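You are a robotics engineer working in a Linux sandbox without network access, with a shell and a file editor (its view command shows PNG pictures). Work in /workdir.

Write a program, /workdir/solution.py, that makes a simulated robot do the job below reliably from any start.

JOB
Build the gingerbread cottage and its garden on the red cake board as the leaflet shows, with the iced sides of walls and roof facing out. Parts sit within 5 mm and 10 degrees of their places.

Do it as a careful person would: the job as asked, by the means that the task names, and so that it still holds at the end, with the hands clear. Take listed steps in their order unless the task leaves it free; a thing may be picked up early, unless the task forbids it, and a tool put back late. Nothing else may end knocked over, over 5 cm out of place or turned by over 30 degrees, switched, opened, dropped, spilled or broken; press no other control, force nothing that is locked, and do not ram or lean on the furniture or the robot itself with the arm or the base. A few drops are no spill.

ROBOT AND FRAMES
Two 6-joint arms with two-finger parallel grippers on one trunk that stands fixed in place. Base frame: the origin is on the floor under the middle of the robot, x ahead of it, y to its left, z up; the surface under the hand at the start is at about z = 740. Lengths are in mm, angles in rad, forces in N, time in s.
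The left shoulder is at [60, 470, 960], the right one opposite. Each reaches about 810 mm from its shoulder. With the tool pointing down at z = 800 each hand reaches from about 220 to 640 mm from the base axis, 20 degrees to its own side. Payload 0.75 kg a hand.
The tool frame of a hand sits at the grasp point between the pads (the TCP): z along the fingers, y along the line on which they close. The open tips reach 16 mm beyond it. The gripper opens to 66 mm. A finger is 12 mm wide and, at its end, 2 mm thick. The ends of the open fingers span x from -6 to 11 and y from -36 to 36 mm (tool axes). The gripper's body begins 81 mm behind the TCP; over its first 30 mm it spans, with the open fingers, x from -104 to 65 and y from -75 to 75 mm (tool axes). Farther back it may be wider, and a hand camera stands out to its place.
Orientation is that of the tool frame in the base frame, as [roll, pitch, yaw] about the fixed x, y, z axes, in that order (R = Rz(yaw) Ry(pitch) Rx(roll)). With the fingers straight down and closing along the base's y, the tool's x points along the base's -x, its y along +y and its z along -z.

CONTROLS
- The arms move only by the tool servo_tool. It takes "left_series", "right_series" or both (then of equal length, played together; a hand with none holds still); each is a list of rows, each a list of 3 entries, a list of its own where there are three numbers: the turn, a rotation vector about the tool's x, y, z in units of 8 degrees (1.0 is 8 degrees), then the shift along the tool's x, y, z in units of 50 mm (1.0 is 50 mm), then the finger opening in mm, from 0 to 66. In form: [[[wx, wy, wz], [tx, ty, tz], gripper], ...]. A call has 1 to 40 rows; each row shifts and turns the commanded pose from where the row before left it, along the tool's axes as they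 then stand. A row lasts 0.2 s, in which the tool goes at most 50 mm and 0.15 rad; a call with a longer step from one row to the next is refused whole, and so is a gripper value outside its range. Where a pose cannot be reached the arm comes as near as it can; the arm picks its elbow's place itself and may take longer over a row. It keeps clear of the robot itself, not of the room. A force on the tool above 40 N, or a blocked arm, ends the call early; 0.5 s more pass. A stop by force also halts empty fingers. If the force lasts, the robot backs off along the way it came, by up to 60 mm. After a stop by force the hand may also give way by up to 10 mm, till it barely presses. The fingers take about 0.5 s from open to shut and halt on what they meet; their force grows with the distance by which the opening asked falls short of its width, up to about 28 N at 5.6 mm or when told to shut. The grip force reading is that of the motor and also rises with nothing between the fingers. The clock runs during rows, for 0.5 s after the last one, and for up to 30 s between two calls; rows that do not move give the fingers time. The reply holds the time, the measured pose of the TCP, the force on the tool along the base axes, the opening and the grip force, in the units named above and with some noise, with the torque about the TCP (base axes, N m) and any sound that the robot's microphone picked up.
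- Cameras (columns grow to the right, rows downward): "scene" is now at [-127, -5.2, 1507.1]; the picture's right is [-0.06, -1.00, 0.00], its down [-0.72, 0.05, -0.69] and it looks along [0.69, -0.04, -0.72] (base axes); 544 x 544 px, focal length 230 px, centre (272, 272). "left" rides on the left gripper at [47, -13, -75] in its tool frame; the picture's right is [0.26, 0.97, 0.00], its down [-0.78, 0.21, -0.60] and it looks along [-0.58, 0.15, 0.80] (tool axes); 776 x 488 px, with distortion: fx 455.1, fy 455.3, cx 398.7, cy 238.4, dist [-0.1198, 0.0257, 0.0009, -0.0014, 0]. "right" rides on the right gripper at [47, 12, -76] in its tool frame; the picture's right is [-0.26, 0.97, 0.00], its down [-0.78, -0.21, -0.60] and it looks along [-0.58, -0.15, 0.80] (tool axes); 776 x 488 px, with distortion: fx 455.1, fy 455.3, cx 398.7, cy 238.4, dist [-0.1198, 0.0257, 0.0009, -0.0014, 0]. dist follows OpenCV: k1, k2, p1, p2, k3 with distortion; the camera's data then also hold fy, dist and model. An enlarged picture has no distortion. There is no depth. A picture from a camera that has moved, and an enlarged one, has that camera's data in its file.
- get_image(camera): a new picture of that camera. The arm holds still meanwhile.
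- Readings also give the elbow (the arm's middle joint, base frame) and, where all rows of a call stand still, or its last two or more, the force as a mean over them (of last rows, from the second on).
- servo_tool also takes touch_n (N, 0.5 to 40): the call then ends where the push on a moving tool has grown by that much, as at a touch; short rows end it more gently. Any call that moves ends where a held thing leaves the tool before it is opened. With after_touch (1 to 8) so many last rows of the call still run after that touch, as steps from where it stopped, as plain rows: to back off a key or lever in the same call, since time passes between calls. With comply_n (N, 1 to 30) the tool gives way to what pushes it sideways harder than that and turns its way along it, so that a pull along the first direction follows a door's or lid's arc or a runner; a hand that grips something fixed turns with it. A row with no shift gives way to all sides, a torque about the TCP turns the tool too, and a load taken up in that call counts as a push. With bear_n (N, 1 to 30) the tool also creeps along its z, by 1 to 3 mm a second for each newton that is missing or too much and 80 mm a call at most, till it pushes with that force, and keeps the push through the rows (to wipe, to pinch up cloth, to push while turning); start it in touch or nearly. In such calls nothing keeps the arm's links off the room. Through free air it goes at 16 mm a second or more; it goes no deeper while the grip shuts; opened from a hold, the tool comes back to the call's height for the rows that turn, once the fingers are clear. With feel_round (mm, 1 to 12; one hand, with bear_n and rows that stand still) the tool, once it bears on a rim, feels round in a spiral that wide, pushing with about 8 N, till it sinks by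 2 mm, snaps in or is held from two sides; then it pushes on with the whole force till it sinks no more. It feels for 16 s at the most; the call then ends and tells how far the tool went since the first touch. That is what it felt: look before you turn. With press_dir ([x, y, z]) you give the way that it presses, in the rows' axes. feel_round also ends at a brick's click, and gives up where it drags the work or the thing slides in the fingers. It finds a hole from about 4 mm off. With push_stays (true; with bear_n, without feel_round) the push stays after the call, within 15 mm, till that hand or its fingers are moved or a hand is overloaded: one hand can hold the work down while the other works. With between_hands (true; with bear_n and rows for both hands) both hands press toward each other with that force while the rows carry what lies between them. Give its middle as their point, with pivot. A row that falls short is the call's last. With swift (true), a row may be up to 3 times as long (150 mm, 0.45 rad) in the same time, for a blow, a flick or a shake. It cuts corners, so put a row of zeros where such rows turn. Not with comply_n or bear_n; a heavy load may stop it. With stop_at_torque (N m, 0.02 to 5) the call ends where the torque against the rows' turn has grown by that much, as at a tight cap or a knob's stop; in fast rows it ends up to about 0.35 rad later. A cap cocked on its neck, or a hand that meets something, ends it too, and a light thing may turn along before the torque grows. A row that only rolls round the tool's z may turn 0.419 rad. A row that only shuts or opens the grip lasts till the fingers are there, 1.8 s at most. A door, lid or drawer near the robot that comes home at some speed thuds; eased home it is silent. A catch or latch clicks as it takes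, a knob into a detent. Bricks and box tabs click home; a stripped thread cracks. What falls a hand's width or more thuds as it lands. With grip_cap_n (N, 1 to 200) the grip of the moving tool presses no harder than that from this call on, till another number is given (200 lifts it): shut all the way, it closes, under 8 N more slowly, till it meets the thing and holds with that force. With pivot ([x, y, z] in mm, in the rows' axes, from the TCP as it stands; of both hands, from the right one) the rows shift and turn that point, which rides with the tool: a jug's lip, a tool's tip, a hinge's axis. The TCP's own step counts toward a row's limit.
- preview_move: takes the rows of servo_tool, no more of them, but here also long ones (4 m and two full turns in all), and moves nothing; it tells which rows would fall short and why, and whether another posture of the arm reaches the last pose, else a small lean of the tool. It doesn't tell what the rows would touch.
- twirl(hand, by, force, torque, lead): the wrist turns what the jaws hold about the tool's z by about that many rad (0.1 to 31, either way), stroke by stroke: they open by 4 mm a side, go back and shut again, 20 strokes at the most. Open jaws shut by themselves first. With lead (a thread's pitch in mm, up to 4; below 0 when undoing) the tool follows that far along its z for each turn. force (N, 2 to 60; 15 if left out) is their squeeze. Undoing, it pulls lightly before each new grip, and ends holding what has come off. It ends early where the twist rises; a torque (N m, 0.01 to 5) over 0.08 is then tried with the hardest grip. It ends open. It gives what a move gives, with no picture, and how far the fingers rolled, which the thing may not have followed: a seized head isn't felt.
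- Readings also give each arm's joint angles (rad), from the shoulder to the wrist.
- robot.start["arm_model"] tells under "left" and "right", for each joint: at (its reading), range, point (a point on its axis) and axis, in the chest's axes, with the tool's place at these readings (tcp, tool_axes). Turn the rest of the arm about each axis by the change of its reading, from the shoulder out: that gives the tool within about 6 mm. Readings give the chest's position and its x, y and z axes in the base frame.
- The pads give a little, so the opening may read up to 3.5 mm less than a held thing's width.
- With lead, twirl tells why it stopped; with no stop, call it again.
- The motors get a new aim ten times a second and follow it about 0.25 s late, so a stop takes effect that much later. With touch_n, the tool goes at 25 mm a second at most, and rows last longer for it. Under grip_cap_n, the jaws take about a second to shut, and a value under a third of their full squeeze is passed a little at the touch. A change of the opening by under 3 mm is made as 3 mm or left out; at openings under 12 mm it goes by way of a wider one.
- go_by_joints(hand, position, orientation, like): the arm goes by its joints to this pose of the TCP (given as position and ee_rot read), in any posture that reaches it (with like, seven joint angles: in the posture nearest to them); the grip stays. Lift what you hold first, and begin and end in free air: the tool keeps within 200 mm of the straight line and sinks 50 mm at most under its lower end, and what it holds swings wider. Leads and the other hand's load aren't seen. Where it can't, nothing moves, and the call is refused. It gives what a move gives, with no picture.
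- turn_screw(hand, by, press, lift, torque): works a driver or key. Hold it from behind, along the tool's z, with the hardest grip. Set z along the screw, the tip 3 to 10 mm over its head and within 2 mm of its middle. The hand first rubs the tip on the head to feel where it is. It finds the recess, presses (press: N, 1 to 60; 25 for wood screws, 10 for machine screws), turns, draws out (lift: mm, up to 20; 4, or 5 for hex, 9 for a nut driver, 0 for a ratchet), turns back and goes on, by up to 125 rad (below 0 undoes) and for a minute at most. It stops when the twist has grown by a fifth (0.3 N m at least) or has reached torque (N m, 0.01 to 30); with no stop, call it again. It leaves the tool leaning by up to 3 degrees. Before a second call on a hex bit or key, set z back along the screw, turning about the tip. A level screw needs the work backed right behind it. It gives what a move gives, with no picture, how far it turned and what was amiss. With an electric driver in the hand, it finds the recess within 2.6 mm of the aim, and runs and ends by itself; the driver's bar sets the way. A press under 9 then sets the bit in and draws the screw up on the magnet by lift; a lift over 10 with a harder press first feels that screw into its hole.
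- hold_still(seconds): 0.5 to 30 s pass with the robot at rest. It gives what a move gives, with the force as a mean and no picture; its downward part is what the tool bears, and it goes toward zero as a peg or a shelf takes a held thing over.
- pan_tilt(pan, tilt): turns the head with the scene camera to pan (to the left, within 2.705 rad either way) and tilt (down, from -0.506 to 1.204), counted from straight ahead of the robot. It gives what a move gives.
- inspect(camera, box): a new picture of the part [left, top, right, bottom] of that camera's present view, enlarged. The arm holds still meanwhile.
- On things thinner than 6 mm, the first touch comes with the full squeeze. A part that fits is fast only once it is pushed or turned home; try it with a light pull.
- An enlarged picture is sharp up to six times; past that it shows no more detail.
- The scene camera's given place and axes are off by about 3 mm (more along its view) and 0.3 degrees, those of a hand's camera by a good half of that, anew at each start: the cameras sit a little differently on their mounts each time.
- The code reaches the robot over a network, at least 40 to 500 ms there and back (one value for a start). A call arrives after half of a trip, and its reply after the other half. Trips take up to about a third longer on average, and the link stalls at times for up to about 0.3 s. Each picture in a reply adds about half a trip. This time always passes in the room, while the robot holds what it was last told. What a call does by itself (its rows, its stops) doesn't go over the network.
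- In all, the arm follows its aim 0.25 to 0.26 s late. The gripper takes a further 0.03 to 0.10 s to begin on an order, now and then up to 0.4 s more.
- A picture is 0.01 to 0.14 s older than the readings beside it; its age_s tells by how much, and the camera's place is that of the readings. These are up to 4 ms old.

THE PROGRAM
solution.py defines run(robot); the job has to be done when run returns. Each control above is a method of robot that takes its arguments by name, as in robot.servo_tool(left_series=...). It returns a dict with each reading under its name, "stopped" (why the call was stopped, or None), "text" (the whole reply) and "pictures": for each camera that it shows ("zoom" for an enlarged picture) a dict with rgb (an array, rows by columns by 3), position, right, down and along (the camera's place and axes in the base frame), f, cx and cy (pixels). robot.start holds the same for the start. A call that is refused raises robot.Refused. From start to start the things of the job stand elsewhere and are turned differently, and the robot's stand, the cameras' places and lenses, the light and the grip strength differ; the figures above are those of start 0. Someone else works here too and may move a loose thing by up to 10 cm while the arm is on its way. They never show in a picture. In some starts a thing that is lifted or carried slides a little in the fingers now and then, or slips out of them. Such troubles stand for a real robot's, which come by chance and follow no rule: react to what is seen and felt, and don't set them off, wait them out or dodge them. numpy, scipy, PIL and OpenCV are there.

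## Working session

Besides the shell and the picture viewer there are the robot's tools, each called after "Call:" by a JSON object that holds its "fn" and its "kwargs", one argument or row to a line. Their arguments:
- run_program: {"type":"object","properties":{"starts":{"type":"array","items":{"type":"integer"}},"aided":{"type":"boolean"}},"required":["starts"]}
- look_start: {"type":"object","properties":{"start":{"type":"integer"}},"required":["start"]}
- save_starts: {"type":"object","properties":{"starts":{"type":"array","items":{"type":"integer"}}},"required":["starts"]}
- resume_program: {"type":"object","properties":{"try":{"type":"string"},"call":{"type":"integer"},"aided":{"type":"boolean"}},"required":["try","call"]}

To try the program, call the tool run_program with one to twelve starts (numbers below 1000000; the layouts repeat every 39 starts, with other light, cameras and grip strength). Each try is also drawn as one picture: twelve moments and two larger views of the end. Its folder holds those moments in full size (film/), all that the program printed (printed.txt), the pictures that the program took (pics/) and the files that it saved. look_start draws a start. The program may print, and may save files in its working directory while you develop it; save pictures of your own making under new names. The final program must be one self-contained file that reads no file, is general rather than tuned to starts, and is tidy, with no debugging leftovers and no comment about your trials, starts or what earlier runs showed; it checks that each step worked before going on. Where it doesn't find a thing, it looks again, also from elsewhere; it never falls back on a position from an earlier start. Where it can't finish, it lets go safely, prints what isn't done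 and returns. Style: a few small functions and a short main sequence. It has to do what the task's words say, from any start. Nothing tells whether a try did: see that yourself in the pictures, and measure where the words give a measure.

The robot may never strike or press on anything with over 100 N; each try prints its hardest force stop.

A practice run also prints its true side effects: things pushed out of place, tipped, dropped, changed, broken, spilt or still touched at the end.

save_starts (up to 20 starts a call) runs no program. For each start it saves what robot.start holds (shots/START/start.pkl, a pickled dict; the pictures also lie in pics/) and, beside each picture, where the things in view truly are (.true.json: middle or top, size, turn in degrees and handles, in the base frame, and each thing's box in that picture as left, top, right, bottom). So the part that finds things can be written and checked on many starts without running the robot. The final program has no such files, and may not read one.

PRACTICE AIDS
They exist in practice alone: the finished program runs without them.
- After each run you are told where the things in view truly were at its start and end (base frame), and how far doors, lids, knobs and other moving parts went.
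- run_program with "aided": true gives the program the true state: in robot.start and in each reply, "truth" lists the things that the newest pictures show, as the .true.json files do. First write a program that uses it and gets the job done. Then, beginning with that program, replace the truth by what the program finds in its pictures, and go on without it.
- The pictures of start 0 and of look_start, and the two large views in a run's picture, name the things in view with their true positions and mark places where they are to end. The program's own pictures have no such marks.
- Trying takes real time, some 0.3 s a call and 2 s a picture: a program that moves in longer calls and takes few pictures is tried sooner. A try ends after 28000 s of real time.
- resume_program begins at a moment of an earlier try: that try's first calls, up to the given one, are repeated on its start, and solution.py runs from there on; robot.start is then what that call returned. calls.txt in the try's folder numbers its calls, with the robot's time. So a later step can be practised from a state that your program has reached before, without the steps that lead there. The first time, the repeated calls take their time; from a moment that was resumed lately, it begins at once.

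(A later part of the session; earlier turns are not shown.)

```bash
cd /workdir && cat src/d_hand.py && cat src/e_plan.py
```

```text
# ---------------------------------------------------------------- hands

LOWEST = np.array([-2.9, -1.7, 0.52, -2.9, 0.25, -2.9])
HIGHEST = np.array([2.9, 1.18, 2.95, 2.9, 2.08, 2.9])
AT_EASE = np.array([0.3, 0.15, 0.45, 0.3, 0.45, 0.3])
SCATTER = np.array([1.6, 2.5, 3.5, 2, 2.5, 2.3]) / 1000
BIAS_SIGMA = np.array([0.5, 0.6, 0.6, 1.2, 1.2, 1.2])
PAD = np.array([3, 0, 12])
GRIP_FORCE, WIDE_OPEN = 18, 66


def pose_reading(reply, side):
    return pose(Rotation.from_euler('xyz', reply[side + '_ee_rot']).as_matrix(), reply[side + '_position'])


def joint_readings(reply, side):
    """An arm's joint angles, refined by the steadier reading of its tool's position."""
    joints = np.delete(reply[side + '_joint angles'], 2)
    here, *beside = tool_pose(side, joints + np.eye(7, 6, -1) / 1000)[:, :3, 3]
    return joints + np.linalg.pinv((beside - here).T) @ (reply[side + '_position'] - here) / 1000


class Hand(Body):
    """An arm's tool. Its true joint angles are the readings plus a bias that is found by sight."""

    def __init__(self, robot, side):
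        super().__init__(side, palm_shape(side), sharp=False)
        self.robot, self.side, self.other, self.load = robot, side, None, None
        self.bias, self.doubt = np.zeros(6), 3.0
        self.fingers = [Body('finger', shape, self, sharp=not root)
                        for sign in (1, -1) for root, shape in enumerate(finger_shapes(sign))]
        self.limbs = [Body('limb', Shape(box(-25, x, -25, 25, -20, 320, DARK), 12), sharp=False) for x in (80, 25)]
        self.pinch = Body('pinch', None, self, shift(*PAD))
        mount = inv(pose_reading(robot.start, side)) @ camera_pose(robot.start['pictures'][side])
        self.camera = Camera(robot, side, self, mount)
        self.read(robot.start)
        self.aim, self.lead, self.jaws = self.joints, np.zeros(6), WIDE_OPEN

    def read(self, reply):
        self.joints, self.opening = joint_readings(reply, self.side), reply[self.side + '_opening']
        self.show(self.angles, self.opening)

    @property
    def angles(self):
        return self.joints + self.bias

    def show(self, angles, opening):
        """Sets the model of the arm to these true angles and this opening."""
        self.limbs[0].local, self.limbs[1].local, self.local = links(self.side, angles)
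        for finger, sign in zip(self.fingers, (1, 1, -1, -1)):
            finger.local = shift(y=sign * opening / 2)

    def pieces(self):
        return [self] + self.fingers + self.limbs

    def twists(self):
        steps = inv(self.local) @ tool_pose(self.side, self.angles + np.eye(6) * np.radians(0.01))
        return 100 * np.hstack([steps[:, :3, 3], rotation_vector(steps)])

    def nudge(self, step):
        self.bias = self.bias + np.radians(step)
        self.show(self.angles, self.opening)

    @cached_property
    def feelers(self):
        """Points on the shut gripper, densest at its tips, and the side to which each opens."""
        finger = np.vstack([body.shape.cloud for body in self.fingers[:2]])
        finger = np.vstack([thinned(finger[finger[:, 2] > -12], 4), thinned(finger[finger[:, 2] <= -12], 10)])
        groups = [finger, finger * (1, -1, 1), thinned(self.shape.cloud, 18)]
        points, sides = np.vstack(groups), np.repeat([Y, -Y, 0 * Y], [len(group) for group in groups], 0)
        order = np.argsort(-points[:, 2])
        return points[order], sides[order]

    def hull(self, tools, openings, share=slice(None)):
        """The gripper's points at these tool poses, from the tips back, and the margin that each has to keep."""
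        points, sides = self.feelers[0][share], self.feelers[1][share]
        return apply(tools, points + np.multiply.outer(openings, sides) / 2), 0.08 * norm(points - PAD, axis=1)

    def strain(self, tools):
        """How hard each tool pose is on the joints; infinite where the arm can't take it."""
        joints = joints_for(self.side, tools) - self.bias
        slack = np.minimum(joints - LOWEST, HIGHEST - joints) / AT_EASE
        return np.where((slack > 0).all(-1), ((1 - slack).clip(0) ** 2).sum(-1), np.inf)

    def play(self, aims):
        """Commands these joint angles, one a row."""
        poses = tool_pose(self.side, np.array([self.aim, *aims]))
        steps = inv(poses[:-1]) @ poses[1:]
        rows = [[spin.tolist(), move.tolist(), float(self.jaws)]
                for spin, move in zip(rotation_vector(steps) / np.radians(8), steps[:, :3, 3] / 50)]
        self.aim = aims[-1]
        for first in range(0, len(rows), 40):
            reply = self.robot.servo_tool(**{self.side + '_series': rows[first:first + 40]}, grip_cap_n=GRIP_FORCE)
            self.read(reply)
            self.other.read(reply)
            if reply['stopped'] or 'out of reach' in reply['text']:
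                self.aim, self.lead = self.joints, np.zeros(6)
                raise Setback(reply['stopped'] or f'the {self.side} arm fell short')

    def follow(self, path, pace):
        """Goes along true joint angles at pace mm a row. Each joint's aim leads it by the play of its friction."""
        aims = [self.aim]
        for step in np.diff([self.angles, *path], axis=0):
            reach = norm((apply(tool_pose(self.side, aims[-1]), -HAND * Z) - SHOULDER[self.side])[:2])
            lead = np.array([4.2, max(0.026 * reach, 8), 5.8, 2, 1, 5]) / 1000
            lead = (self.lead * (step != 0) + 10 * step).clip(-lead, lead)
            aims.append(aims[-1] + step + lead - self.lead)
            self.lead = lead
        poses = tool_pose(self.side, np.array(aims))
        distances, degrees = gap(poses[:-1], poses[1:])
        progress = np.cumsum([0, *np.maximum(distances, 6 * degrees) / pace])
        self.doubt = max(self.doubt, min(self.doubt + progress[-1] * pace / 250, 1))
        count = int(progress[-1] + min(progress[-1], 3)) + 1
        speeds = np.minimum(np.minimum(np.arange(count) + 1, count - np.arange(count)), 3)
        rows = np.cumsum([*speeds, 0]) / speeds.sum() * progress[-1]
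        self.play(np.column_stack([np.interp(rows, progress, joint) for joint in np.transpose(aims)]))

    def steer(self, target, pace=10):
        """Goes straight to a true tool pose."""
        distance, degrees = gap(self.pose, target)
        path = joints_for(self.side, straight(self.pose, target, int(distance / 8 + degrees / 2) + 2))
        if np.isnan(path).any() or abs(np.diff(path, axis=0)).max() > 0.5:
            raise Setback(f'the {self.side} arm has no straight way')
        self.follow(path[1:], pace)

    def home_in(self, target, points=PAD[None], lax=0 * Z):
        """Brings these points of the tool exactly to a pose, less so along the lax direction.

        The last millimetres are made with as few joints as will do, since each adds its scatter.
        """
        if gap(self.pose, target)[0] > 6:
            self.steer(target)
        choices = np.array(list(itertools.product((0, 1), repeat=6)))
        for _ in range(4):
            tools = tool_pose(self.side, self.angles + np.eye(7, 6, -1) * SCATTER)
            offsets = (apply(tools, points) - apply(target, points)) @ (np.eye(3) - 0.7 * np.outer(lax, lax))
            error, *beside = np.hstack([offsets.reshape(7, -1) / len(points) ** 0.5, 30 * rotation_vector(inv(target) @ tools)])
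            rates = (beside - error) * choices[..., None]
            steps = -np.linalg.solve(rates @ rates.swapaxes(1, 2) + 0.003 * np.eye(6), (rates @ error)[..., None])
            left = ((error + (steps * rates).sum(1)) ** 2).sum(1) + (rates ** 2).sum((1, 2))
            if left.min() > left[0] - 0.25:
                break
            self.follow([self.angles + steps[left.argmin(), :, 0] * SCATTER], 12)

    def grip(self, opening):
        if opening != self.jaws:
            self.jaws = opening
            self.play([self.aim] * (2 if opening else 6))


# ---------------------------------------------------------------- parts and their grasps

Grasps = namedtuple('Grasps', 'tools widths flaws')
Hold = namedtuple('Hold', 'hand tool width')
Plan = namedtuple('Plan', 'cost hold meeting taker', defaults=(None, None, None))
GAPE, STANDOFF, LIFT, HOVER = 16, 55, 45, 30
DETOUR = 3


def pinches(shape, spots, closing, width, flaws=0.0, rolls=(0,)):
    """Tool poses in a part's frame that pinch it at these spots, from all sides."""
    leans = turn(closing, np.arange(0, 360, 15))[:, None] @ frame(-Z, np.cross(Z, closing)) @ turn(Z, rolls)
    leans = leans.reshape(-1, 4, 4) @ shift(*-PAD)
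    tools = np.concatenate([shift(*spot) @ leans for spot in spots])
    flaws = np.repeat(flaws + norm(np.array(spots) - shape.middle, axis=1) / 80, len(leans))
    x, y, z = abs(apply(inv(tools), thinned(shape.cloud, 4)) - PAD + 90 * Z).transpose(2, 0, 1)
    between = (x < 38 - z / 3) & (z < 96)
    fits = np.where(between, (z > 62) & (y < width / 2 + 1.2), z > 26).all(1)
    return Grasps(tools[fits], np.full(fits.sum(), width), flaws[fits])


def joined(*grasps):
    return Grasps(*map(np.concatenate, zip(*grasps)))


def cookie_grasps(shape):
    spots, inset = insets([loop[:, ::2] for loop in shape.faces[0][0]], 1)
    rings = [thinned(spots[abs(inset - depth) < 0.6], 3 + shape.radius / 5) for depth in (5, 9, 14)]
    return joined(*[pinches(shape, np.insert(ring, 1, 0, 1), Y, 6, flaw, rolls=(0, 180))
                    for ring, flaw in zip(rings, (0.7, 0.2, 0)) if len(ring)])


def chimney_grasps(shape):
    spots = np.array([(0, 0, 24), (0, 0, 28), (6, 0, 25), (-6, 0, 25)])
    return joined(pinches(shape, spots, Y, 25), pinches(shape, spots[:, [1, 0, 2]], X, 31))


def lollipop_grasps(shape):
    ball = [pinches(shape, [52.5 * Z], unit(Y + slant * Z), 21, abs(slant)) for slant in (0, 0.4, -0.4)]
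    return joined(*ball, pinches(shape, [28 * Z], Y, 5, 0.3))


def gumdrop_grasps(shape):
    return pinches(shape, [9 * Z, 11.5 * Z, 14 * Z], Y, 17.5, np.array([0, 0.1, 0.4]))


class Site(Body):
    """Where a part can be put, with the length and direction of the way in and the parts that bear it there."""

    def __init__(self, plate, local, stroke, way_out=Z, bearers=()):
        super().__init__('site', None, plate, local)
        self.stroke, self.way_out, self.bearers = stroke, way_out, bearers

    def seat(self, height=0):
        """The part's pose at this height over its seat, which moves along with the bearers."""
        offsets = [body.centre - apply(body.site.pose, body.shape.middle) for body in self.bearers]
        return shift(*np.mean(offsets or [0 * Z], 0)) @ self.pose @ shift(*height * self.way_out)


class Part(Body):
    """A part with its site, holders where it can change hands, and the turns that leave it alike."""

    def __init__(self, name, shape, grasps, site, stopovers=(), alike=1):
        super().__init__(name, shape)
        self.grasps, self.site, self.stopovers = grasps, site, stopovers
        self.turns = turn(Z, np.arange(alike) * 360 / alike)


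# ---------------------------------------------------------------- planning

class Obstacles:
    def __init__(self, bodies):
        points = np.concatenate([apply(body.pose, body.shape.cloud) for body in bodies])
        self.tree = cKDTree(points, 32, balanced_tree=False)

    def room(self, points, margins, most=12):
        """The least room, up to the most that matters, that sets of points have beyond their margins."""
        distances = self.tree.query(points, eps=0.1, distance_upper_bound=most + np.max(margins))[0]
        return (np.minimum(distances, points[..., 2] - TABLE) - margins).min(-1).clip(max=most)


def crowding(room, least):
    return np.where(room > least, 1.5 * (1 - room / 12) ** 2, np.inf)


def access(hand, poses, grasps, way_out, obstacles, least=2.5):
    """For each pose of a part and each grasp, the cost of getting the fingers there and of taking the way out."""
    tools = poses[:, None] @ grasps.tools
    costs = np.max([hand.strain(t) for t in (tools, tools @ shift(z=-STANDOFF), shift(*way_out) @ tools)], 0)
    rooms, widths = np.full((2,) + costs.shape, 12.0), np.broadcast_to(grasps.widths, costs.shape)
    stations = [(0, shift(*2 * unit(way_out)) @ tools, 0), (0, tools, GAPE),
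                (1, tools @ shift(z=-25), GAPE), (1, shift(*22 * unit(way_out)) @ tools, 0)]
    for share in (slice(0, 24), slice(24, None, 9), slice(25, None, 2)):
        for k, station, gape in stations:
            live = np.isfinite(costs) & (rooms.min(0) > least)
            if live.any():
                room = obstacles.room(*hand.hull(station[live], widths[live] + gape, share))
                rooms[k, live] = np.minimum(rooms[k, live], room)
    return costs + crowding(rooms, least).mean(0) + grasps.flaws


def favoured(costs, count):
    """Draws indices, those with low costs most often."""
    odds = np.exp((costs.min() - costs) / 0.5)
    return RANDOM.choice(len(costs), count, p=odds / odds.sum())


def cheapest(plans):
    return min(plans, key=lambda plan: plan.cost)


class Planner:
    """Finds the holds by which a part gets to a site: one hold, or several with hand-overs between."""

    def __init__(self, part, site, hands, obstacles, meeting):
        self.part, self.site, self.hands, self.obstacles, self.meeting = part, site, hands, obstacles, meeting

    def seating(self, hand, grasps, least=2.5):
        seat = self.site.seat()
        way_out = (self.site.seat(self.site.stroke + HOVER) - seat)[:3, 3]
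        return access(hand, seat @ self.part.turns, grasps, way_out, self.obstacles, least)

    @cached_property
    def endings(self):
        return {hand: self.seating(hand, self.part.grasps).min(0) for hand in self.hands}

    def from_rest(self, where, way_out):
        options, grasps = [], self.part.grasps
        for hand in self.hands:
            costs = access(hand, where @ self.part.turns, grasps, way_out, self.obstacles)
            starts = Grasps(self.part.turns[costs.argmin(0)] @ grasps.tools, grasps.widths, costs.min(0))
            options.append((hand, starts, starts.flaws + self.endings[hand]))
        return self.best(options)

    def from_hold(self, hold):
        """A plan from the present hold. Where it has no hand-over, its tool is turned to suit the seat."""
        start = Grasps(hold.tool[None], np.array([hold.width]), np.zeros(1))
        costs = self.seating(hold.hand, start, least=0.5)
        return self.best([(hold.hand, start._replace(tools=self.part.turns[costs.argmin()] @ start.tools), costs.min(0))])

    def best(self, options):
        plans = [Plan(direct.min(), Hold(hand, starts.tools[direct.argmin()], starts.widths[direct.argmin()]))
                 for hand, starts, direct in options]
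        for count, (hand, starts, _) in itertools.product((1, 2), options):
            if cheapest(plans).cost > DETOUR * count + starts.flaws.min() + 1:
                plans.append(self.relay(hand, starts, count))
        return cheapest(plans)

    def relay(self, hand, starts, count, tries=2500):
        """The best of many random chains of holds with this many hand-overs."""
        grasps, hands, best = self.part.grasps, [hand, hand.other, hand][:count + 1], Plan(np.inf)
        prices = [starts.flaws] + [grasps.flaws] * (count - 1) + [self.endings[hands[-1]]]
        if not all(np.isfinite(price).any() for price in prices):
            return best
        picks = [favoured(price, tries) for price in prices]
        tools = [starts.tools[picks[0]]] + [RANDOM.choice(self.part.turns, tries) @ grasps.tools[k] for k in picks[1:]]
        widths = [starts.widths[picks[0]]] + [grasps.widths[k] for k in picks[1:]]
        meetings, strains = zip(*[self.meet(hands[k], inv(tools[k]) @ tools[k + 1]) for k in range(count)])
        costs = DETOUR * count + sum(strains) + sum(price[k] for price, k in zip(prices, picks))
        for n in np.argsort(costs)[:700]:
            if costs[n] + 0.3 >= best.cost:
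                break
            holds = [Hold(hands[k], tools[k][n], widths[k][n]) for k in range(count + 1)]
            cost = costs[n] + sum(self.closeness(meetings[k][n], *holds[k:k + 2]) for k in range(count))
            best = cheapest([best, Plan(cost, holds[0], meetings[0][n], holds[1])])
        return best

    def meet(self, giver, offsets):
        """For each offset from the giving to the taking tool, the giver's easiest pose and the strain there."""
        pool = pose(Rotation.random(3000, RANDOM).as_matrix(), self.meeting)
        own = giver.strain(pool) + (pool[:, 2, 2] + 0.4).clip(0)
        choices = favoured(own, (len(offsets), 30))
        takers = pool[choices] @ offsets[:, None]
        strain = np.maximum(giver.other.strain(takers), giver.other.strain(takers @ shift(z=-STANDOFF)))
        strain += own[choices] + (takers[..., 2, 2] + 0.4).clip(0) + 3 * (offsets[:, None, 2, 2] - 0.2).clip(0)
        return pool[choices[np.arange(len(offsets)), strain.argmin(1)]], strain.min(1)

    def closeness(self, meeting, giver, taker):
        """The cost of two grippers' nearness to each other and to other things at a hand-over."""
        given, margins = giver.hand.hull(meeting, giver.width + GAPE / 2)
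        taken, _ = taker.hand.hull(meeting @ inv(giver.tool) @ taker.tool, taker.width + GAPE / 2)
        room = (cKDTree(given).query(taken, distance_upper_bound=30)[0] - margins).min().clip(max=12)
        if room > 4 and self.obstacles.room(np.stack([given, taken]), margins + 15).min() > 0:
            return crowding(room, 4)
        return np.inf


def sweep(corners):
    """Closely spaced joint angles along a path through these corners."""
    levers = np.array([600, 600, 450, 250, 250, 150])
    return np.concatenate([np.linspace(a, b, int(norm((b - a) * levers) / 15) + 2)[1:]
                           for a, b in zip(corners, corners[1:])])


def route(hand, goal, obstacles):
    """A path to these true joint angles that keeps the gripper, the forearm and the load clear."""
    points, margins = hand.hull(np.eye(4), hand.opening)
    if hand.load:
        load = apply(inv(hand.pose) @ hand.load.pose, thinned(hand.load.shape.cloud, 7))
        points, margins = np.vstack([points, load]), np.append(margins, np.full(len(load), 2))
    bone = np.outer(np.linspace(0, FOREARM, 9), Z)
    margins = np.append(margins, np.full(len(bone), 30))

    def room(angles):
        _, fore, tool = links(hand.side, angles)
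        return obstacles.room(np.vstack([apply(tool, points), apply(fore, bone)]), margins, 26)

    start, at_start, at_goal = hand.angles, room(hand.angles), room(goal)
    for attempt in range(400):
        lifts = RANDOM.uniform(0, min(0.05 * attempt, 0.7), (2, 1)) * np.eye(6)[1]
        vias = np.array([start, goal]) - lifts + RANDOM.normal(size=(2, 6)) * (attempt > 12) * RANDOM.uniform(0, 0.3)
        path = sweep([start, *vias.clip(np.minimum(LOWEST, goal), np.maximum(HIGHEST, goal)), goal])
        steps = np.arange(len(path))
        need = np.minimum(at_start - 4 + 2 * steps, at_goal - 4 + 2 * steps[::-1]).clip(max=25 - attempt / 30)
        if all(room(path[k]) >= need[k] for k in RANDOM.permutation(steps)):
            return path
    raise Setback(f'no free way for the {hand.side} arm')
```

```bash
cd /workdir && cat src/f_bench.py && cat src/g_skills.py
```

```text
# ---------------------------------------------------------------- the table and what is on it

ON_TABLE = np.array([1, 1, 0.01, 0.01, 0.01, 0.35])
RESTING = np.array([1.5, 1.5, 1, 2, 2, 2])
SIGHT = 105


def kit(board, rack, tray):
    """The parts in the leaflet's order. The cookies start in their holders; the sweets have to be found."""
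    def batch(name, shape, grasps, sites, plate=None, holders=(), **more):
        grasps = grasps(shape)
        parts = [Part(name, shape, grasps, site, **more) for site in sites]
        for part, holder in zip(parts, holders):
            part.parent, part.local = plate, holder
        return parts

    def sites(places, stroke, plate=board, **more):
        return [Site(plate, place, stroke, **more) for place in places]

    sides, ends = HOUSE @ turn(Z, [180, 0]), HOUSE @ turn(Z, [-90, 90]) @ shift(y=-45)
    slopes = sides @ shift(z=PEAK) @ turn(X, SLOPE - 90) @ shift(y=-3, z=-91.7)
    slots, cones, rings = sites(FENCE_PLACES, 11.5), sites(TRAY_CONES, 16.3, tray), sites(TRAY_RINGS, 4, tray)
    walls = batch('side wall', wall_shape(), cookie_grasps, sites(sides @ shift(y=-45), 9), rack, RACK_SLOTS[:2])
    front, back = sites(ends, 66, bearers=walls)
    gables = (batch('door gable', gable_shape(True), cookie_grasps, [front], rack, RACK_SLOTS[4:])
              + batch('window gable', gable_shape(False), cookie_grasps, [back], rack, RACK_SLOTS[5:]))
    door = batch('door', door_shape(), cookie_grasps, sites([DOOR_PLACE], 11.5), rack, [RACK_DOOR],
                 stopovers=slots, alike=2)
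    roofs = batch('roof panel', roof_shape(), cookie_grasps, sites(slopes, 10, way_out=-Y, bearers=gables),
                  rack, RACK_SLOTS[2:])
    ridge = sites([HOUSE @ shift(z=PEAK - 4.8) @ ACROSS], 12, bearers=roofs)
    return (walls + gables + door + roofs
            + batch('chimney', chimney_shape(), chimney_grasps, ridge, rack, [RACK_CHIMNEY], alike=2)
            + batch('tree', tree_shape(), cookie_grasps, sites(TREE_PLACES, 12), tray, TRAY_TREES[::-1],
                    stopovers=slots, alike=2)
            + batch('lollipop', lollipop_shape(), lollipop_grasps, sites(LOLLIPOP_PLACES, 16.3), stopovers=cones, alike=18)
            + batch('fence', fence_shape(), cookie_grasps, slots, tray, TRAY_FENCES[::-1], stopovers=slots, alike=2)
            + batch('purple gumdrop', gumdrop_shape(PURPLE), gumdrop_grasps, sites(RING_PLACES[:2], 5.5),
                    stopovers=rings, alike=18)
            + batch('yellow gumdrop', gumdrop_shape(YELLOW), gumdrop_grasps, sites(RING_PLACES[2:], 5.5),
                    stopovers=rings, alike=18))


def patches(view, colour, tolerance):
    """The pixels of each patch of this hue, the largest patch first."""
    hues, wanted = tones(view.rgb)[..., 1:], tones(np.uint8([[colour]]))[0, 0, 1:]
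    mask = cv2.morphologyEx(np.uint8(norm(hues - wanted, axis=2) < tolerance), cv2.MORPH_OPEN, np.ones((3, 3)))
    count, labels = cv2.connectedComponents(mask)
    return sorted((np.argwhere(labels == k)[:, ::-1] + 0.5 for k in range(1, count)), key=len, reverse=True)


class Bench:
    """The robot and its model of the table."""

    def __init__(self, robot):
        self.hands = left, right = Hand(robot, 'left'), Hand(robot, 'right')
        left.other, right.other = right, left
        self.eye = Camera(robot, 'scene', None, camera_pose(robot.start['pictures']['scene']))
        self.table = Body('table')
        self.board, self.rack, self.tray = self.plates = [
            Body(name, shape) for name, shape in (('board', board_shape()), ('rack', rack_shape()), ('tray', tray_shape()))]
        self.fixtures = [Body('trunk', Shape(box(60, 180, -600, 600, 825, 835, DARK), 12), sharp=False),
                         Body('leaflet', leaflet_shape(), sharp=False)]
        self.parts = kit(*self.plates)

    def bodies(self, *left_out):
        """All that has been found, but for these bodies and what belongs to them."""
        arms = [piece for hand in self.hands if hand not in left_out for piece in hand.pieces()]
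        things = [thing for thing in self.plates + self.parts if thing.parent] + self.fixtures
        return arms + [thing for thing in things if not any(thing.rides_on(body) for body in left_out)]

    def holder(self, part):
        return next((hand for hand in self.hands if hand.load is part), None)

    def is_free(self, site):
        return all(norm((part.pose - site.pose)[:3, 3]) > 25 for part in self.parts if part.parent)

    def plan(self, part, site):
        """The best way to get a part to a site, or else to a stopover on the way there."""
        hand, obstacles = self.holder(part), Obstacles(self.bodies(part, *self.hands))

        def planner(site):
            return Planner(part, site, self.hands, obstacles, (self.board.centre[0] - 90, 0, 950))

        def leg(planner):
            if hand:
                return planner.from_hold(Hold(hand, inv(part.pose) @ hand.pose, hand.width))
            return planner.from_rest(part.pose, self.way_out(part))

        last = planner(site)
        plan = leg(last)
        options = [(plan.cost, plan, site)]
        for stop in filter(self.is_free, part.stopovers):
            if min(cost for cost, *_ in options) > 2 * DETOUR + 1:
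                plan = leg(planner(stop))
                options.append((plan.cost + DETOUR + last.from_rest(stop.pose, LIFT * Z).cost, plan, stop))
        cost, plan, site = min(options, key=lambda option: option[0])
        if not np.isfinite(cost):
            raise Setback(f'no way to bring the {part.name} to its place')
        return plan, site

    def way_out(self, part):
        """The straight move that frees a part from where it is."""
        site = part.site
        if norm((part.pose - site.pose)[:3, 3]) < site.stroke + 5:
            return (site.seat(site.stroke + HOVER) - site.seat())[:3, 3]
        return LIFT * Z

    def travel(self, hand, tool):
        goal = joints_for(hand.side, tool)
        if np.isnan(goal).any():
            raise Setback(f'too far for the {hand.side} arm')
        if abs(goal - hand.angles).max() > 0.06:
            hand.follow(route(hand, goal, Obstacles(self.bodies(hand))), pace=38)

    def park(self, hand):
        self.travel(hand, frame(-Z, -X, SHOULDER[hand.side] + (240, 0, 50)))

    def survey(self):
        """Finds the board by its colour and the two plates beside it, and lines up the head's camera."""
        for hand in self.hands:
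            self.park(hand)
        view = self.eye.snap((480, 0, TABLE), 450)
        spots = view.at_height(patches(view, RED, 0.35)[0], TABLE + PLATE)
        middle, views = (spots.min(0) + spots.max(0)) / 2, []
        for plate, side in zip(self.plates, (0, 1, -1)):
            plate.put(shift(*middle + side * 287 * Y - abs(side) * 10 * X), self.table)
        self.fixtures[1].local = shift(*middle)
        for plate in self.plates:
            views.append(self.eye.snap(plate.centre, 200))
            if careful_fit(views[-1:], self.bodies(), {plate: 10 * ON_TABLE}, plate).support(plate) < DOUBTFUL:
                raise Setback(f'the {plate.name} is not to be seen')
        Fit(views, self.bodies(), {self.eye: (3, 3, 5, 0.3, 0.3, 0.3)} | dict.fromkeys(self.plates, 3 * ON_TABLE), rough=())

    def calibrate(self, hand):
        """Finds an arm's bias and how its camera sits."""
        self.travel(hand, frame(-Z, -X, SHOULDER[hand.side] * (0, 0.4, 1) + (self.board.centre[0] - 150) * X))
        views = [self.eye.snap(hand.fingers[0].centre, SIGHT), hand.camera.snap(hand.pose[:3, 3], SIGHT)]
        for doubt in (3, 1):
            careful_fit(views, self.bodies(), {hand: doubt * BIAS_SIGMA, hand.camera: (1.5, 1.5, 1.5, 0.05, 0.05, 0.05)},
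                        hand.fingers[0])
        self.park(hand)

    def freedoms(self, part):
        """The ways in which a part may have strayed from its model."""
        hand = self.holder(part)
        if hand:
            wobble = 1 if part.name not in ('lollipop', 'purple gumdrop', 'yellow gumdrop') else 3
            return {hand.pinch: (2, 0.3, 2, wobble, 3, wobble)}
        return {part: RESTING}

    def look(self, part, hands):
        """Fits the hands, the part and what lies round it to new pictures."""
        centre = part.centre
        views = [camera.snap(centre, SIGHT) for camera in [self.eye] + [hand.camera for hand in hands]]
        free = {hand: hand.doubt * BIAS_SIGMA for hand in hands} | self.freedoms(part)
        near = {body: 0.3 * RESTING for body in part.site.bearers if norm(body.centre - centre) < 150}
        near |= {plate: 0.5 * ON_TABLE for plate in self.plates if norm(plate.centre - centre) < 190}
        fit = careful_fit(views, self.bodies(), free, part, near)
        for hand in hands:
            hand.doubt = 0.3
        return fit

    def watch(self, hand, part):
        """Brings a free hand to where its camera adds most to what the other cameras see of a part."""
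        centre, obstacles = part.centre, Obstacles(self.bodies(hand))
        eyes = centre + unit(abs(RANDOM.normal(size=(4000, 3)) + 0.4 * Z) * RANDOM.choice((-1, 1), (4000, 3)) ** (1, 1, 2)) * RANDOM.uniform(260, 420, (4000, 1))
        tools = frame(centre - eyes, RANDOM.normal(size=eyes.shape), eyes) @ inv(hand.camera.local)
        tools = tools[favoured(hand.strain(tools), 60)]
        points, margins = hand.hull(tools, np.full(len(tools), WIDE_OPEN))
        tools = tools[obstacles.room(points[:, ::4], margins[::4], 45) >= 45][:14]
        free, blurs = {part: np.full(6, 3.0), hand: BIAS_SIGMA}, []
        for tool in tools:
            hand.show(joints_for(hand.side, tool), WIDE_OPEN)
            views = [camera.foresee(centre, SIGHT) for camera in (self.eye, hand.camera)]
            rates = np.concatenate([Outline(view, self.bodies(), 4).rates(free) for view in views])
            blurs.append(np.diag(inv(rates.T @ rates + np.eye(12)))[:6].sum())
        hand.show(hand.angles, hand.opening)
        if blurs:
            hand.grip(WIDE_OPEN)
            self.travel(hand, tools[np.argmin(blurs)])
        return [hand] if blurs else []


# ---------------------------------------------------------------- skills

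def nearest(poses, to):
    return poses[gap(poses, to)[1].argmin()]


def foot(part, site):
    """The points of a part that go into a site first."""
    heights = part.shape.cloud @ site.way_out
    return thinned(part.shape.cloud[heights < heights.min() + 5], 6)


def misfit(part, site):
    """How high each point of a part's foot is over its seat, and how far the foot is off its way in."""
    points = foot(part, site)
    offsets = apply(inv(site.seat()) @ part.pose, points) - points
    heights = offsets @ site.way_out
    return heights, norm(offsets - np.outer(heights, site.way_out), axis=1).max()


def see(bench, part, hands):
    if bench.look(part, hands).support(part) < DOUBTFUL:
        raise Setback(f'the {part.name} is not where it was thought to be')


def take(bench, part, hold, onlookers=()):
    """Brings open fingers round a part by sight and shuts them."""
    hand = hold.hand
    hand.grip(hold.width + GAPE)
    bench.travel(hand, part.pose @ hold.tool @ shift(z=-STANDOFF))
    for back in (22, 0, 0, 0):
        see(bench, part, [hand, *onlookers])
        distance, degrees = gap(hand.pose @ shift(*PAD), part.pose @ hold.tool @ shift(*PAD))
        if distance < 2 and degrees < 4:
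            break
        hand.home_in(part.pose @ hold.tool @ shift(z=-back))
    hand.grip(0)
    if not hold.width - 4 < hand.opening < hold.width + 3:
        hand.grip(hold.width + GAPE)
        raise Setback(f'the fingers missed the {part.name}')
    hand.load, hand.width, hand.pinch.local = part, hold.width, shift(*PAD)
    part.put(hand.pose @ inv(hold.tool), hand.pinch)


def let_go(hand):
    """Opens the fingers and draws them away."""
    hand.load = None
    hand.grip(hand.width + GAPE)
    hand.steer(hand.pose @ shift(z=-STANDOFF))


def pick_up(bench, part, hold):
    way_out = bench.way_out(part)
    take(bench, part, hold)
    hold.hand.steer(shift(*way_out) @ hold.hand.pose)


def hand_over(bench, part, meeting, hold):
    giver = hold.hand.other
    bench.travel(giver, meeting)
    see(bench, part, [giver])
    take(bench, part, hold, [giver])
    let_go(giver)


def ease_in(bench, part, hand, site):
    """Lines a part up over a site and lowers it in steps, with a look and a correction at each."""
    def tool_at(height):
        return site.seat(height) @ inv(part.pose) @ hand.pose

    def look():
        see(bench, part, hands)
        return misfit(part, site)

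    bench.travel(hand, tool_at(site.stroke + HOVER))
    hands = bench.watch(hand.other, part) + [hand]
    heights, aside = look()
    for above in (12, 6, 5, 5, 5, 5):
        points = apply(inv(hand.pose) @ part.pose, foot(part, site))
        hand.home_in(tool_at(site.stroke + above), points, site.pose[:3, :3] @ site.way_out)
        heights, aside = look()
        if aside < 1.3 and heights.mean() < site.stroke + 8:
            break
    stalls = 0
    while heights.mean() > 2 or heights.max() > 4.5:
        height, before = max(heights.mean() - 22, -1), heights.mean()
        hand.steer(tool_at(height), pace=5)
        heights, aside = look()
        stalls += heights.mean() > max(height + 4, before - 2)
        if stalls > 1 or aside > 4:
            hand.steer(tool_at(site.stroke + HOVER))
            raise Setback(f'the {part.name} has caught on its way in')
    part.put(part.pose, site.parent)
    let_go(hand)
    look()


def is_seated(bench, part, site):
    middle = shift(*part.shape.middle)
    distance, degrees = gap(nearest(site.pose @ part.turns, part.pose) @ middle, part.pose @ middle)
    return not bench.holder(part) and distance < 3.5 and (degrees < 8 or len(part.turns) > 2)


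def advance(bench, part, site):
    """Takes a part one stage nearer to a site."""
    holder = bench.holder(part)
    see(bench, part, [holder] if holder else [])
    plan, site = bench.plan(part, site)
    bench.park(plan.hold.hand.other)
    if not holder:
        return pick_up(bench, part, plan.hold)
    part.put(holder.pose @ inv(plan.hold.tool), holder.pinch)
    return hand_over(bench, part, plan.meeting, plan.taker) if plan.taker else ease_in(bench, part, holder, site)


def install(bench, part, site):
    for _ in range(12):
        try:
            advance(bench, part, site)
        except Setback as setback:
            print(f'Trying again: {setback}.')
        if is_seated(bench, part, site):
            return True
    return False


def run(robot):
    bench = Bench(robot)
    bench.survey()
    for hand in bench.hands:
        bench.calibrate(hand)
    for part in bench.parts:
        if part.parent and not install(bench, part, part.site):
            print(f'Not done: the {part.name}.')
            break
    for hand in bench.hands:
        bench.park(hand)
```

```bash
cd /workdir && cat dev/build.py dev/hooks.py dev/state.py dev/rec.py dev/lib.py dev/pt.py dev/pt2.py dev/fake.py
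```

```text
# build.py dev [ONLY] [extra file] | final
import sys,re;sys.path.insert(0,'/workdir/dev')
from lib import *
s=source()
s=re.sub(r"\bp\('(\w+)', (-?[\d.]+)\)",lambda m:'%g'%round(PARAMS.get(m[1],float(m[2])),1),s)
if sys.argv[1]=='dev':
    s="import os\nfor _k in('OMP_NUM_THREADS','OPENBLAS_NUM_THREADS'): os.environ[_k]='1'\n"+s+f"\nONLY={sys.argv[2] if len(sys.argv)>2 else None}\n"+open('/workdir/dev/state.py').read()+open('/workdir/dev/hooks.py').read()+''.join(open(f).read() for f in sys.argv[3:])
open('/workdir/solution.py','w').write(s);compile(s,'solution.py','exec');print(len(s.split('\n')),'lines')


# ================================================================ DEV HOOKS
import pickle as _pk, time as _tm, traceback as _tb, os as _os, functools as _ft
cv2.setNumThreads(1)
np.set_printoptions(precision=1,suppress=True,linewidth=250)
_D=dict(n=0,t=0,B=None,truth=None,log=None,pk=None)
def _say(*a):
    print(f"[{_D['n']} {_D['t']:.0f}s]",*a,file=_D['log'],flush=True)
def _rec(**k): _pk.dump(dict(k,n=_D['n'],t=_D['t']),_D['pk']);_D['pk'].flush()
class _Robot:
    def __init__(s,r): s.r=r;s.start=r.start;s.Refused=r.Refused
    def __getattr__(s,name):
        def call(**k):
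            r=getattr(s.r,name)(**k);_D['n']+=1;_D['t']=r.get('t',_D['t'])
            if r.get('truth'): _D['truth']=r['truth']
            for p_ in r['pictures'].values(): p_['n']=_D['n']
            odd=[l for l in r['text'].split('\n') if any(w in l for w in('heard','stopped','reach','body'))]
            if odd: _say('!!',odd)
            if name!='inspect': _rec(kind='call',name=name,r={a:b for a,b in r.items() if a not in('pictures','text','truth')},aims=[h.aim for h in _D['B'].hands] if _D['B'] else None,ways=[h.lead for h in _D['B'].hands] if _D['B'] else None,side=[a[0] for a in k if 'series' in a])
            return r
        return call
def _wrap(owner,name,around):
    f=owner[name] if isinstance(owner,dict) else getattr(owner,name)
    g=_ft.wraps(f)(lambda *a,**k: around(f,*a,**k))
    owner.__setitem__(name,g) if isinstance(owner,dict) else setattr(owner,name,g)
def _init(f,s,*a): f(s,*a);_D['B']=s
_wrap(Bench,'__init__',_init)
def _view(f,s,camera,picture): f(s,camera,picture);s.n=picture.get('n')
_wrap(View,'__init__',_view)
def _dev(a,b):
    d=inv(a)@b;return np.r_[b[:3,3]-a[:3,3],np.degrees(a[:3,:3]@rotation_vector(d))]
def _fit(f,views,bodies,sought,subject,steady={}):
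    B=_D['B'];pre=get_state(B);K={id(v):k for k,v in nodes_of(B).items()};p0={n:n.pose for n in sought};t=_tm.process_time();s0=subject.pose@shift(*subject.shape.middle)
    fit=f(views,bodies,sought,subject,steady)
    tr=''
    if _D['truth'] and subject in B.parts:
        c=min(_D['truth'],key=lambda t:norm(np.array(t['centre'])-subject.centre));tr=f"est-true {subject.centre-c['centre']} tilt {c['tilt']}"
    _rec(kind='fit',pre=pre,post=get_state(B),views=[(K[id(v.camera)],v.n) for v in views],sought={K[id(n)]:s for n,s in sought.items()},steady={K[id(n)]:s for n,s in steady.items()},subject=K.get(id(subject)),truth=_D['truth'],support=fit.support(subject))
    _say(f"   fit {subject.name} sup {fit.support(subject):.2f} agr",' '.join(f'{fit.agreement(v):.2f}' for v in views),f"w{fit.sigmas[0]/list(sought.values())[0][0]:.0f} cpu {_tm.process_time()-t:.1f}",'moved',_dev(s0,subject.pose@shift(*subject.shape.middle)),
         ' '.join(f'{K[id(n)]} {_dev(p0[n],n.pose) if n in B.hands else _dev(pre[K[id(n)]][1],n.local)}' for n in sought if n is not subject),tr)
    return fit
_wrap(globals(),'careful_fit',_fit)
def _steer(f,s,target,*a,**k):
    d=_dev(s.pose,target);n=_D['n'];f(s,target,*a,**k);_say(f'   steer {s.side} {d} left {_dev(target,s.pose)} calls {_D["n"]-n}')
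_wrap(Hand,'steer',_steer)
def _home(f,s,target,points=PAD[None],*a):
    n=_D['n'];f(s,target,points,*a);m=shift(*points.mean(0));_say(f'   home {s.side} left {_dev(target@m,s.pose@m)} calls {_D["n"]-n}')
_wrap(Hand,'home_in',_home)
def _travel(f,s,hand,tool):
    n=_D['n'];t=_tm.process_time();f(s,hand,tool)
    if n!=_D['n']: _say(f'   travel {hand.side} to {tool[:3,3]} z {np.round(tool[:3,2]*10)} left {_dev(tool,hand.pose)} q {np.round(hand.joints*10)} bias {np.degrees(hand.bias)} cpu {_tm.process_time()-t:.1f}')
_wrap(Bench,'travel',_travel)
def _plan(f,s,part,site):
    t=_tm.process_time();plan,to=f(s,part,site)
    _say(f"plan {part.name} {plan.hold.hand.side} cost {plan.cost:.1f} pad {apply(plan.hold.tool,PAD)} w {plan.hold.width}",f'-> pad {apply(plan.taker.tool,PAD)}' if plan.taker else '','STOPOVER'*(to is not site),f'cpu {_tm.process_time()-t:.1f}');return plan,to
_wrap(Bench,'plan',_plan)
def _grip(f,s,o):
    n=_D['n'];f(s,o)
    if n!=_D['n'] and o==0: _say(f'   shut {s.side} {s.opening}')
_wrap(Hand,'grip',_grip)
def _misfit(f,*a): r=f(*a);_say(f'      misfit h {r[0].mean():.1f} max {r[0].max():.1f} aside {r[1]:.1f}');return r
_wrap(globals(),'misfit',_misfit)
def _named(f,*a,**k):
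    _say(f.__name__,*[x.name for x in a if isinstance(x,Body)])
    try: return f(*a,**k)
    except Setback as e: _say('SETBACK',f.__name__,e);raise
for _n in('pick_up','hand_over','ease_in','let_go','slide','locate'):
    if _n in globals(): _wrap(globals(),_n,_named)
def _advance(f,*a,**k):
    try: return f(*a,**k)
    except Setback as e: _say('SETBACK',e);raise
_wrap(globals(),'advance',_advance)
def _install(f,B,part,*a):
    i=B.parts.index(part)
    if ONLY is not None and i not in ONLY: return True
    t=_D['t'];r=f(B,part,*a);m=shift(*part.shape.middle);_say('=====',i,part.name,r,f"{_D['t']-t:.0f}s",_dev(nearest(part.site.pose@part.turns,part.pose)@m,part.pose@m));return r
_wrap(globals(),'install',_install)
_run=run
def run(robot):
    _D['log']=open('dev.log','w');_D['pk']=open('dev.pkl','wb');_pk.dump(robot.start,open('start.pkl','wb'))
    try: (globals().get('experiment') or _run)(_Robot(robot))
    except Exception: _say(_tb.format_exc());print(_tb.format_exc()[-700:])
    _say('END cpu',_tm.process_time());_rec(kind='end',post=get_state(_D['B']))
# shared by the run hooks and the offline tools
def nodes_of(B):
    N={'eye':B.eye,'table':B.table,'trunk':B.fixtures[0],'leaflet':B.fixtures[1]}
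    N.update({p.name:p for p in B.plates});N.update({f'p{i}':p for i,p in enumerate(B.parts)})
    for h in B.hands: N.update({h.side:h,h.side+'.pinch':h.pinch,h.side+'.cam':h.camera})
    return N
def get_state(B):
    N=nodes_of(B);K={id(v):k for k,v in N.items()}
    S={k:(K.get(id(v.parent)),v.local.copy()) for k,v in N.items()}
    S['hands']=[dict(joints=h.joints,bias=h.bias,opening=h.opening,doubt=h.doubt,aim=h.aim,lead=h.lead,jaws=h.jaws,width=getattr(h,'width',0),load=K.get(id(h.load))) for h in B.hands]
    return S
def set_state(B,S):
    N=nodes_of(B)
    for k,v in N.items(): v.parent,v.local=N.get(S[k][0]),S[k][1].copy()
    for h,d in zip(B.hands,S['hands']): vars(h).update(d);h.load=N.get(d['load']);h.show(h.angles,h.opening)
# offline access to a run's records
import sys;sys.path.insert(0,'/workdir/dev')
from lib import *
use(globals(),'abcdefgh');exec(open('/workdir/dev/state.py').read())
np.set_printoptions(precision=1,suppress=True,linewidth=220)
def folder(run): return sorted(glob.glob(f'/workdir/runs/{run}*'))[0]
def records(run):
    out=[];f=open(folder(run)+'/dev.pkl','rb')
    while True:
        try: out.append(pickle.load(f))
        except Exception: return out
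class Run:
    def __init__(s,run):
        s.dir=folder(run);s.start=pickle.load(open(s.dir+'/start.pkl','rb'));s.B=Bench(s);s.N=nodes_of(s.B);s.recs=records(run);s.fits=[r for r in s.recs if r['kind']=='fit']
        s.pic=dict(zip([int(l.split()[0]) for l in open(s.dir+'/calls.txt') if 'inspect' in l],sorted(f[:-4] for f in glob.glob(s.dir+'/pics/*_zoom.png'))))
    def fit(s,n): return [r for r in s.fits if r['n']>=n][0]
    def views(s,r): return [View(s.N[c],load(s.pic[n])) for c,n in r['views']]
    def refit(s,r):
        set_state(s.B,r['pre']);V=s.views(r);return V,careful_fit(V,s.B.bodies(),{s.N[k]:v for k,v in r['sought'].items()},s.N[r['subject']],{s.N[k]:v for k,v in r['steady'].items()})
def dev(a,b):
    d=inv(a)@b;return np.r_[b[:3,3]-a[:3,3],np.degrees(a[:3,:3]@rotation_vector(d))]
if __name__=='__main__':
    # rec.py RUN pre|post|raw|refit cols scale n...
    R=Run(sys.argv[1]);ims=[];labs=[];sc=float(sys.argv[4])
    for a in sys.argv[5:]:
        n,_,sel=a.partition(':');r=R.fit(int(n))
        if sys.argv[2]=='refit': V,f=R.refit(r);print(n,f.support(R.N[r['subject']]),[round(f.agreement(v),2) for v in V])
        else: set_state(R.B,r['pre' if sys.argv[2]=='pre' else 'post']);V=R.views(r)
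        for i,(v,(c,k)) in enumerate(zip(V,r['views'])):
            if sel and str(i) not in sel: continue
            im=v.rgb[...,::-1].copy() if sys.argv[2]=='raw' else overlay(v,R.B.bodies())
            ims.append(cv2.resize(im,None,fx=sc,fy=sc,interpolation=cv2.INTER_AREA));labs.append(f'{k} {c}')
    montage(ims,int(sys.argv[3]),'/workdir/tmp/a.png',labs)
import os
for k in('OMP_NUM_THREADS','OPENBLAS_NUM_THREADS'): os.environ[k]='1'
# loads src/*.py into one namespace with tunable parameters
import glob,json,os,sys,pickle,time
import numpy as np,cv2
sys.path.insert(0,'/workdir/dev')
from montage import montage
from vt import load,tagged
PF='/workdir/dev/params.json'
PARAMS=json.load(open(PF)) if os.path.exists(PF) else {}
DEFAULTS={}
def p(name,v): DEFAULTS.setdefault(name,v);return PARAMS.get(name,v)
def source(which='abcdefgh'): return ''.join(open(f).read() for f in sorted(glob.glob('/workdir/src/*.py')) if os.path.basename(f)[0] in which)
def use(ns,which='abc'): ns['p']=p;exec(compile(source(which),'src','exec'),ns)
def campose(c): 
    M=np.eye(4);U,_,V=np.linalg.svd(np.array([c['right'],c['down'],c['along']]).T);M[:3,:3]=U@V;M[:3,3]=c['position'];return M
def overlay(view,bodies,zoom=1,crop=None):
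    import copy
    v=copy.copy(view);v.focal=view.focal*zoom;v.centre=view.centre*zoom;v.size=view.size*zoom
    keys,colours,owners=v.render(bodies,1);c=colours[keys&0xFFFF]
    im=cv2.resize(view.rgb,None,fx=zoom,fy=zoom,interpolation=cv2.INTER_CUBIC)[...,::-1].copy()
    o=owners[keys&0xFFFF]
    e=np.zeros(keys.shape,bool);e[:-1]|=(np.abs(c[1:]-c[:-1]).max(2)>14)|(o[1:]!=o[:-1]);e[:,:-1]|=(np.abs(c[:,1:]-c[:,:-1]).max(2)>14)|(o[:,1:]!=o[:,:-1])
    im[e]=(im[e]*.3+np.array([255,255,0])*.7).astype(np.uint8)
    return im
import sys;sys.path.insert(0,'/workdir/dev')
from lib import *
np.set_printoptions(precision=2,suppress=True,linewidth=200)
use(globals(),'abcdefg')
class R:
    def __init__(s,n): s.start=pickle.load(open(f'/workdir/shots/{n}/start.pkl','rb'))
LAY=pickle.load(open('/workdir/dev/layouts.pkl','rb'))
def setup(n,bx=None,rx=None,tx=None,B=None):
    B=B or Bench(R(n));L=LAY[n];b=L['board'].copy();b[:2,3]=np.round((b[:2,3]-[35,15])/50)*50+[35,15]
    B.fixtures[1].local=b.copy();r=L['rack'].copy();t=L['tray'].copy()
    if bx: b[0,3]=min(b[0,3],bx)
    if rx: r[0,3]=min(r[0,3],rx)
    if tx: t[0,3]=min(t[0,3],tx)
    for p_,m in zip(B.plates,(b,r,t)): p_.put(m,B.table)
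    def place(part,t):
        part.put(shift(*t['centre'])@turn(Z,t['yaw'])@turn(Y,t['tilt'])@shift(*-part.shape.middle),B.table)
    lol=[t for t in L['truth'] if 'lolli' in t['name']];gum=[t for t in L['truth'] if 'gum' in t['name']]
    for part,t in zip([p_ for p_ in B.parts if 'lolli' in p_.name],lol): place(part,t)
    for part,t in zip([p_ for p_ in B.parts if 'gum' in p_.name],gum): place(part,t)
    return B
def report(B,part):
    try: plan,site=B.plan(part,part.site)
    except Setback:
        P=Planner(part,part.site,B.hands,Obstacles(B.bodies(part,*B.hands)),None)
        pk=min(access(h,part.pose@part.turns,part.grasps,LIFT*Z,P.obstacles).min() for h in B.hands);e=min(v.min() for v in P.endings.values())
        return 'XX('+'p'*bool(pk==np.inf)+'e'*bool(e==np.inf)+')'
    return plan.hold.hand.side[0]+('>' if plan.taker else '')+('S' if site is not part.site else '')+f'{plan.cost:.1f}'
if __name__=='__main__':
    lim=eval(sys.argv[2])
    for n in eval(sys.argv[1]):
        t0=time.time();B=setup(n,*lim);o=[]
        for part in B.parts:
            if part.parent: o.append(part.name.split()[0][:4]+':'+report(B,part))
            part.put(part.site.pose,B.board)
        print(n,B.board.pose[:2,3],' '.join(o),f'{time.time()-t0:.0f}s',flush=True)
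from pt import *
n=int(sys.argv[1]);idx=eval(sys.argv[2]);B=setup(n,*eval(sys.argv[3]))
print(len(B.hands[0].feelers[0]),B.hands[0].feelers[0][[0,15,29,60]])
for i,part in enumerate(B.parts):
    if i in idx:
        t0=time.time();P=planner(B,part);g=part.grasps;print(i,part.name,len(g.tools),f'{time.time()-t0:.1f}s')
        for h in B.hands:
            for nm,poses,way in (('pick',part.pose@part.turns,LIFT*Z),('place',P.seats,P.way_out)):
                T=poses[:,None]@g.tools
                ik=np.max([h.strain(t) for t in (T,T@shift(z=-STANDOFF),shift(*way)@T)],0);c=P.costs(h,poses,g,way)
                v,k=np.unravel_index(c.argmin(),c.shape)
                print('  ',h.side,nm,'ik ok',np.isfinite(ik).sum(),'ok',np.isfinite(c).sum(),*(('best',c.min().round(2),'ik',ik[v,k].round(2),'pad',apply(g.tools[k],PAD),'z',T[v,k,:3,2],'x',T[v,k,:3,0],'q',joints_for(h.side,T[v,k])) if np.isfinite(c.min()) else ()))
        t0=time.time();print('  ',report(B,part),f'{time.time()-t0:.1f}s')
    part.put(B.board.pose@part.place,B.board)
# a kinematic stand-in for the robot, to catch plain bugs: fake.py START
import sys;sys.path.insert(0,'/workdir/dev')
from lib import *
import pt
n=int(sys.argv[1]);os.makedirs('/workdir/tmp/fake',exist_ok=True);os.chdir('/workdir/tmp/fake')
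from pt import *
class Fake:
    Refused=ValueError
    def __init__(s,n):
        s.start=R(n).start;s.W=setup(n);s.t=0;rng=np.random.default_rng(n)
        s.cmd={h.side:tool_pose(h.side,h.joints) for h in s.W.hands}
        for h in s.W.hands: h.nudge(rng.normal(size=6)*[.7,.7,.7,2,2,2])
        for part in s.W.parts:
            if not part.parent: part.put(s.W.tray.pose@shift(rng.uniform(-130,-90),rng.uniform(-100,100)),s.W.tray)
    def reply(s):
        r=dict(stopped=None,text='',t=s.t,pictures={})
        for h in s.W.hands: r[h.side+'_joint angles']=np.insert(h.joints.round(3),2,0);r[h.side+'_opening']=h.opening
        return r
    def servo_tool(s,**k):
        for h in s.W.hands:
            for w,t,g in k.get(h.side+'_series',[]):
                assert norm(w)*8<=8.59 and norm(t)<=1,(w,t)
                s.cmd[h.side]=s.cmd[h.side]@pose(Rotation.from_rotvec(np.radians(8)*np.array(w)).as_matrix(),np.array(t)*50);s.t+=.2
                h.joints=joints_for(h.side,s.cmd[h.side])
                if g==0 and not h.load:
                    for part in s.W.parts:
                        c=apply(inv(h.pose)@part.pose,part.shape.cloud)-PAD;c=c[(abs(c[:,0])<5)&(abs(c[:,2])<5)&(abs(c[:,1])<h.opening/2)]
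                        if len(c): h.load=part;h.opening=np.ptp(c[:,1]);part.put(part.pose,h);break
                    else: h.opening=0
                elif g:
                    if h.load and h.load.parent is h: h.load.put(h.load.pose,s.W.table)
                    h.load=None;h.opening=g
                h.show(h.angles,h.opening)
        s.t+=.7;return s.reply()
    def inspect(s,camera,box):
        cam={'scene':s.W.eye,'left':s.W.hands[0].camera,'right':s.W.hands[1].camera}[camera];z=cam.whole.size[0]/(box[2]-box[0]);cx,cy=(cam.whole.centre-box[:2])*z
        pic=dict(rgb=cam.whole.rgb,f=cam.whole.focal*z,cx=cx,cy=cy);keys,col,_=View(cam,pic).render(s.W.bodies(),1);pic['rgb']=cv2.GaussianBlur(col[keys&0xFFFF],(0,0),.8).astype(np.uint8)
        return dict(stopped=None,text='',pictures={'zoom':pic})
ns={};exec(compile(open('/workdir/solution.py').read(),'solution.py','exec'),ns);ns['run'](Fake(n))
```

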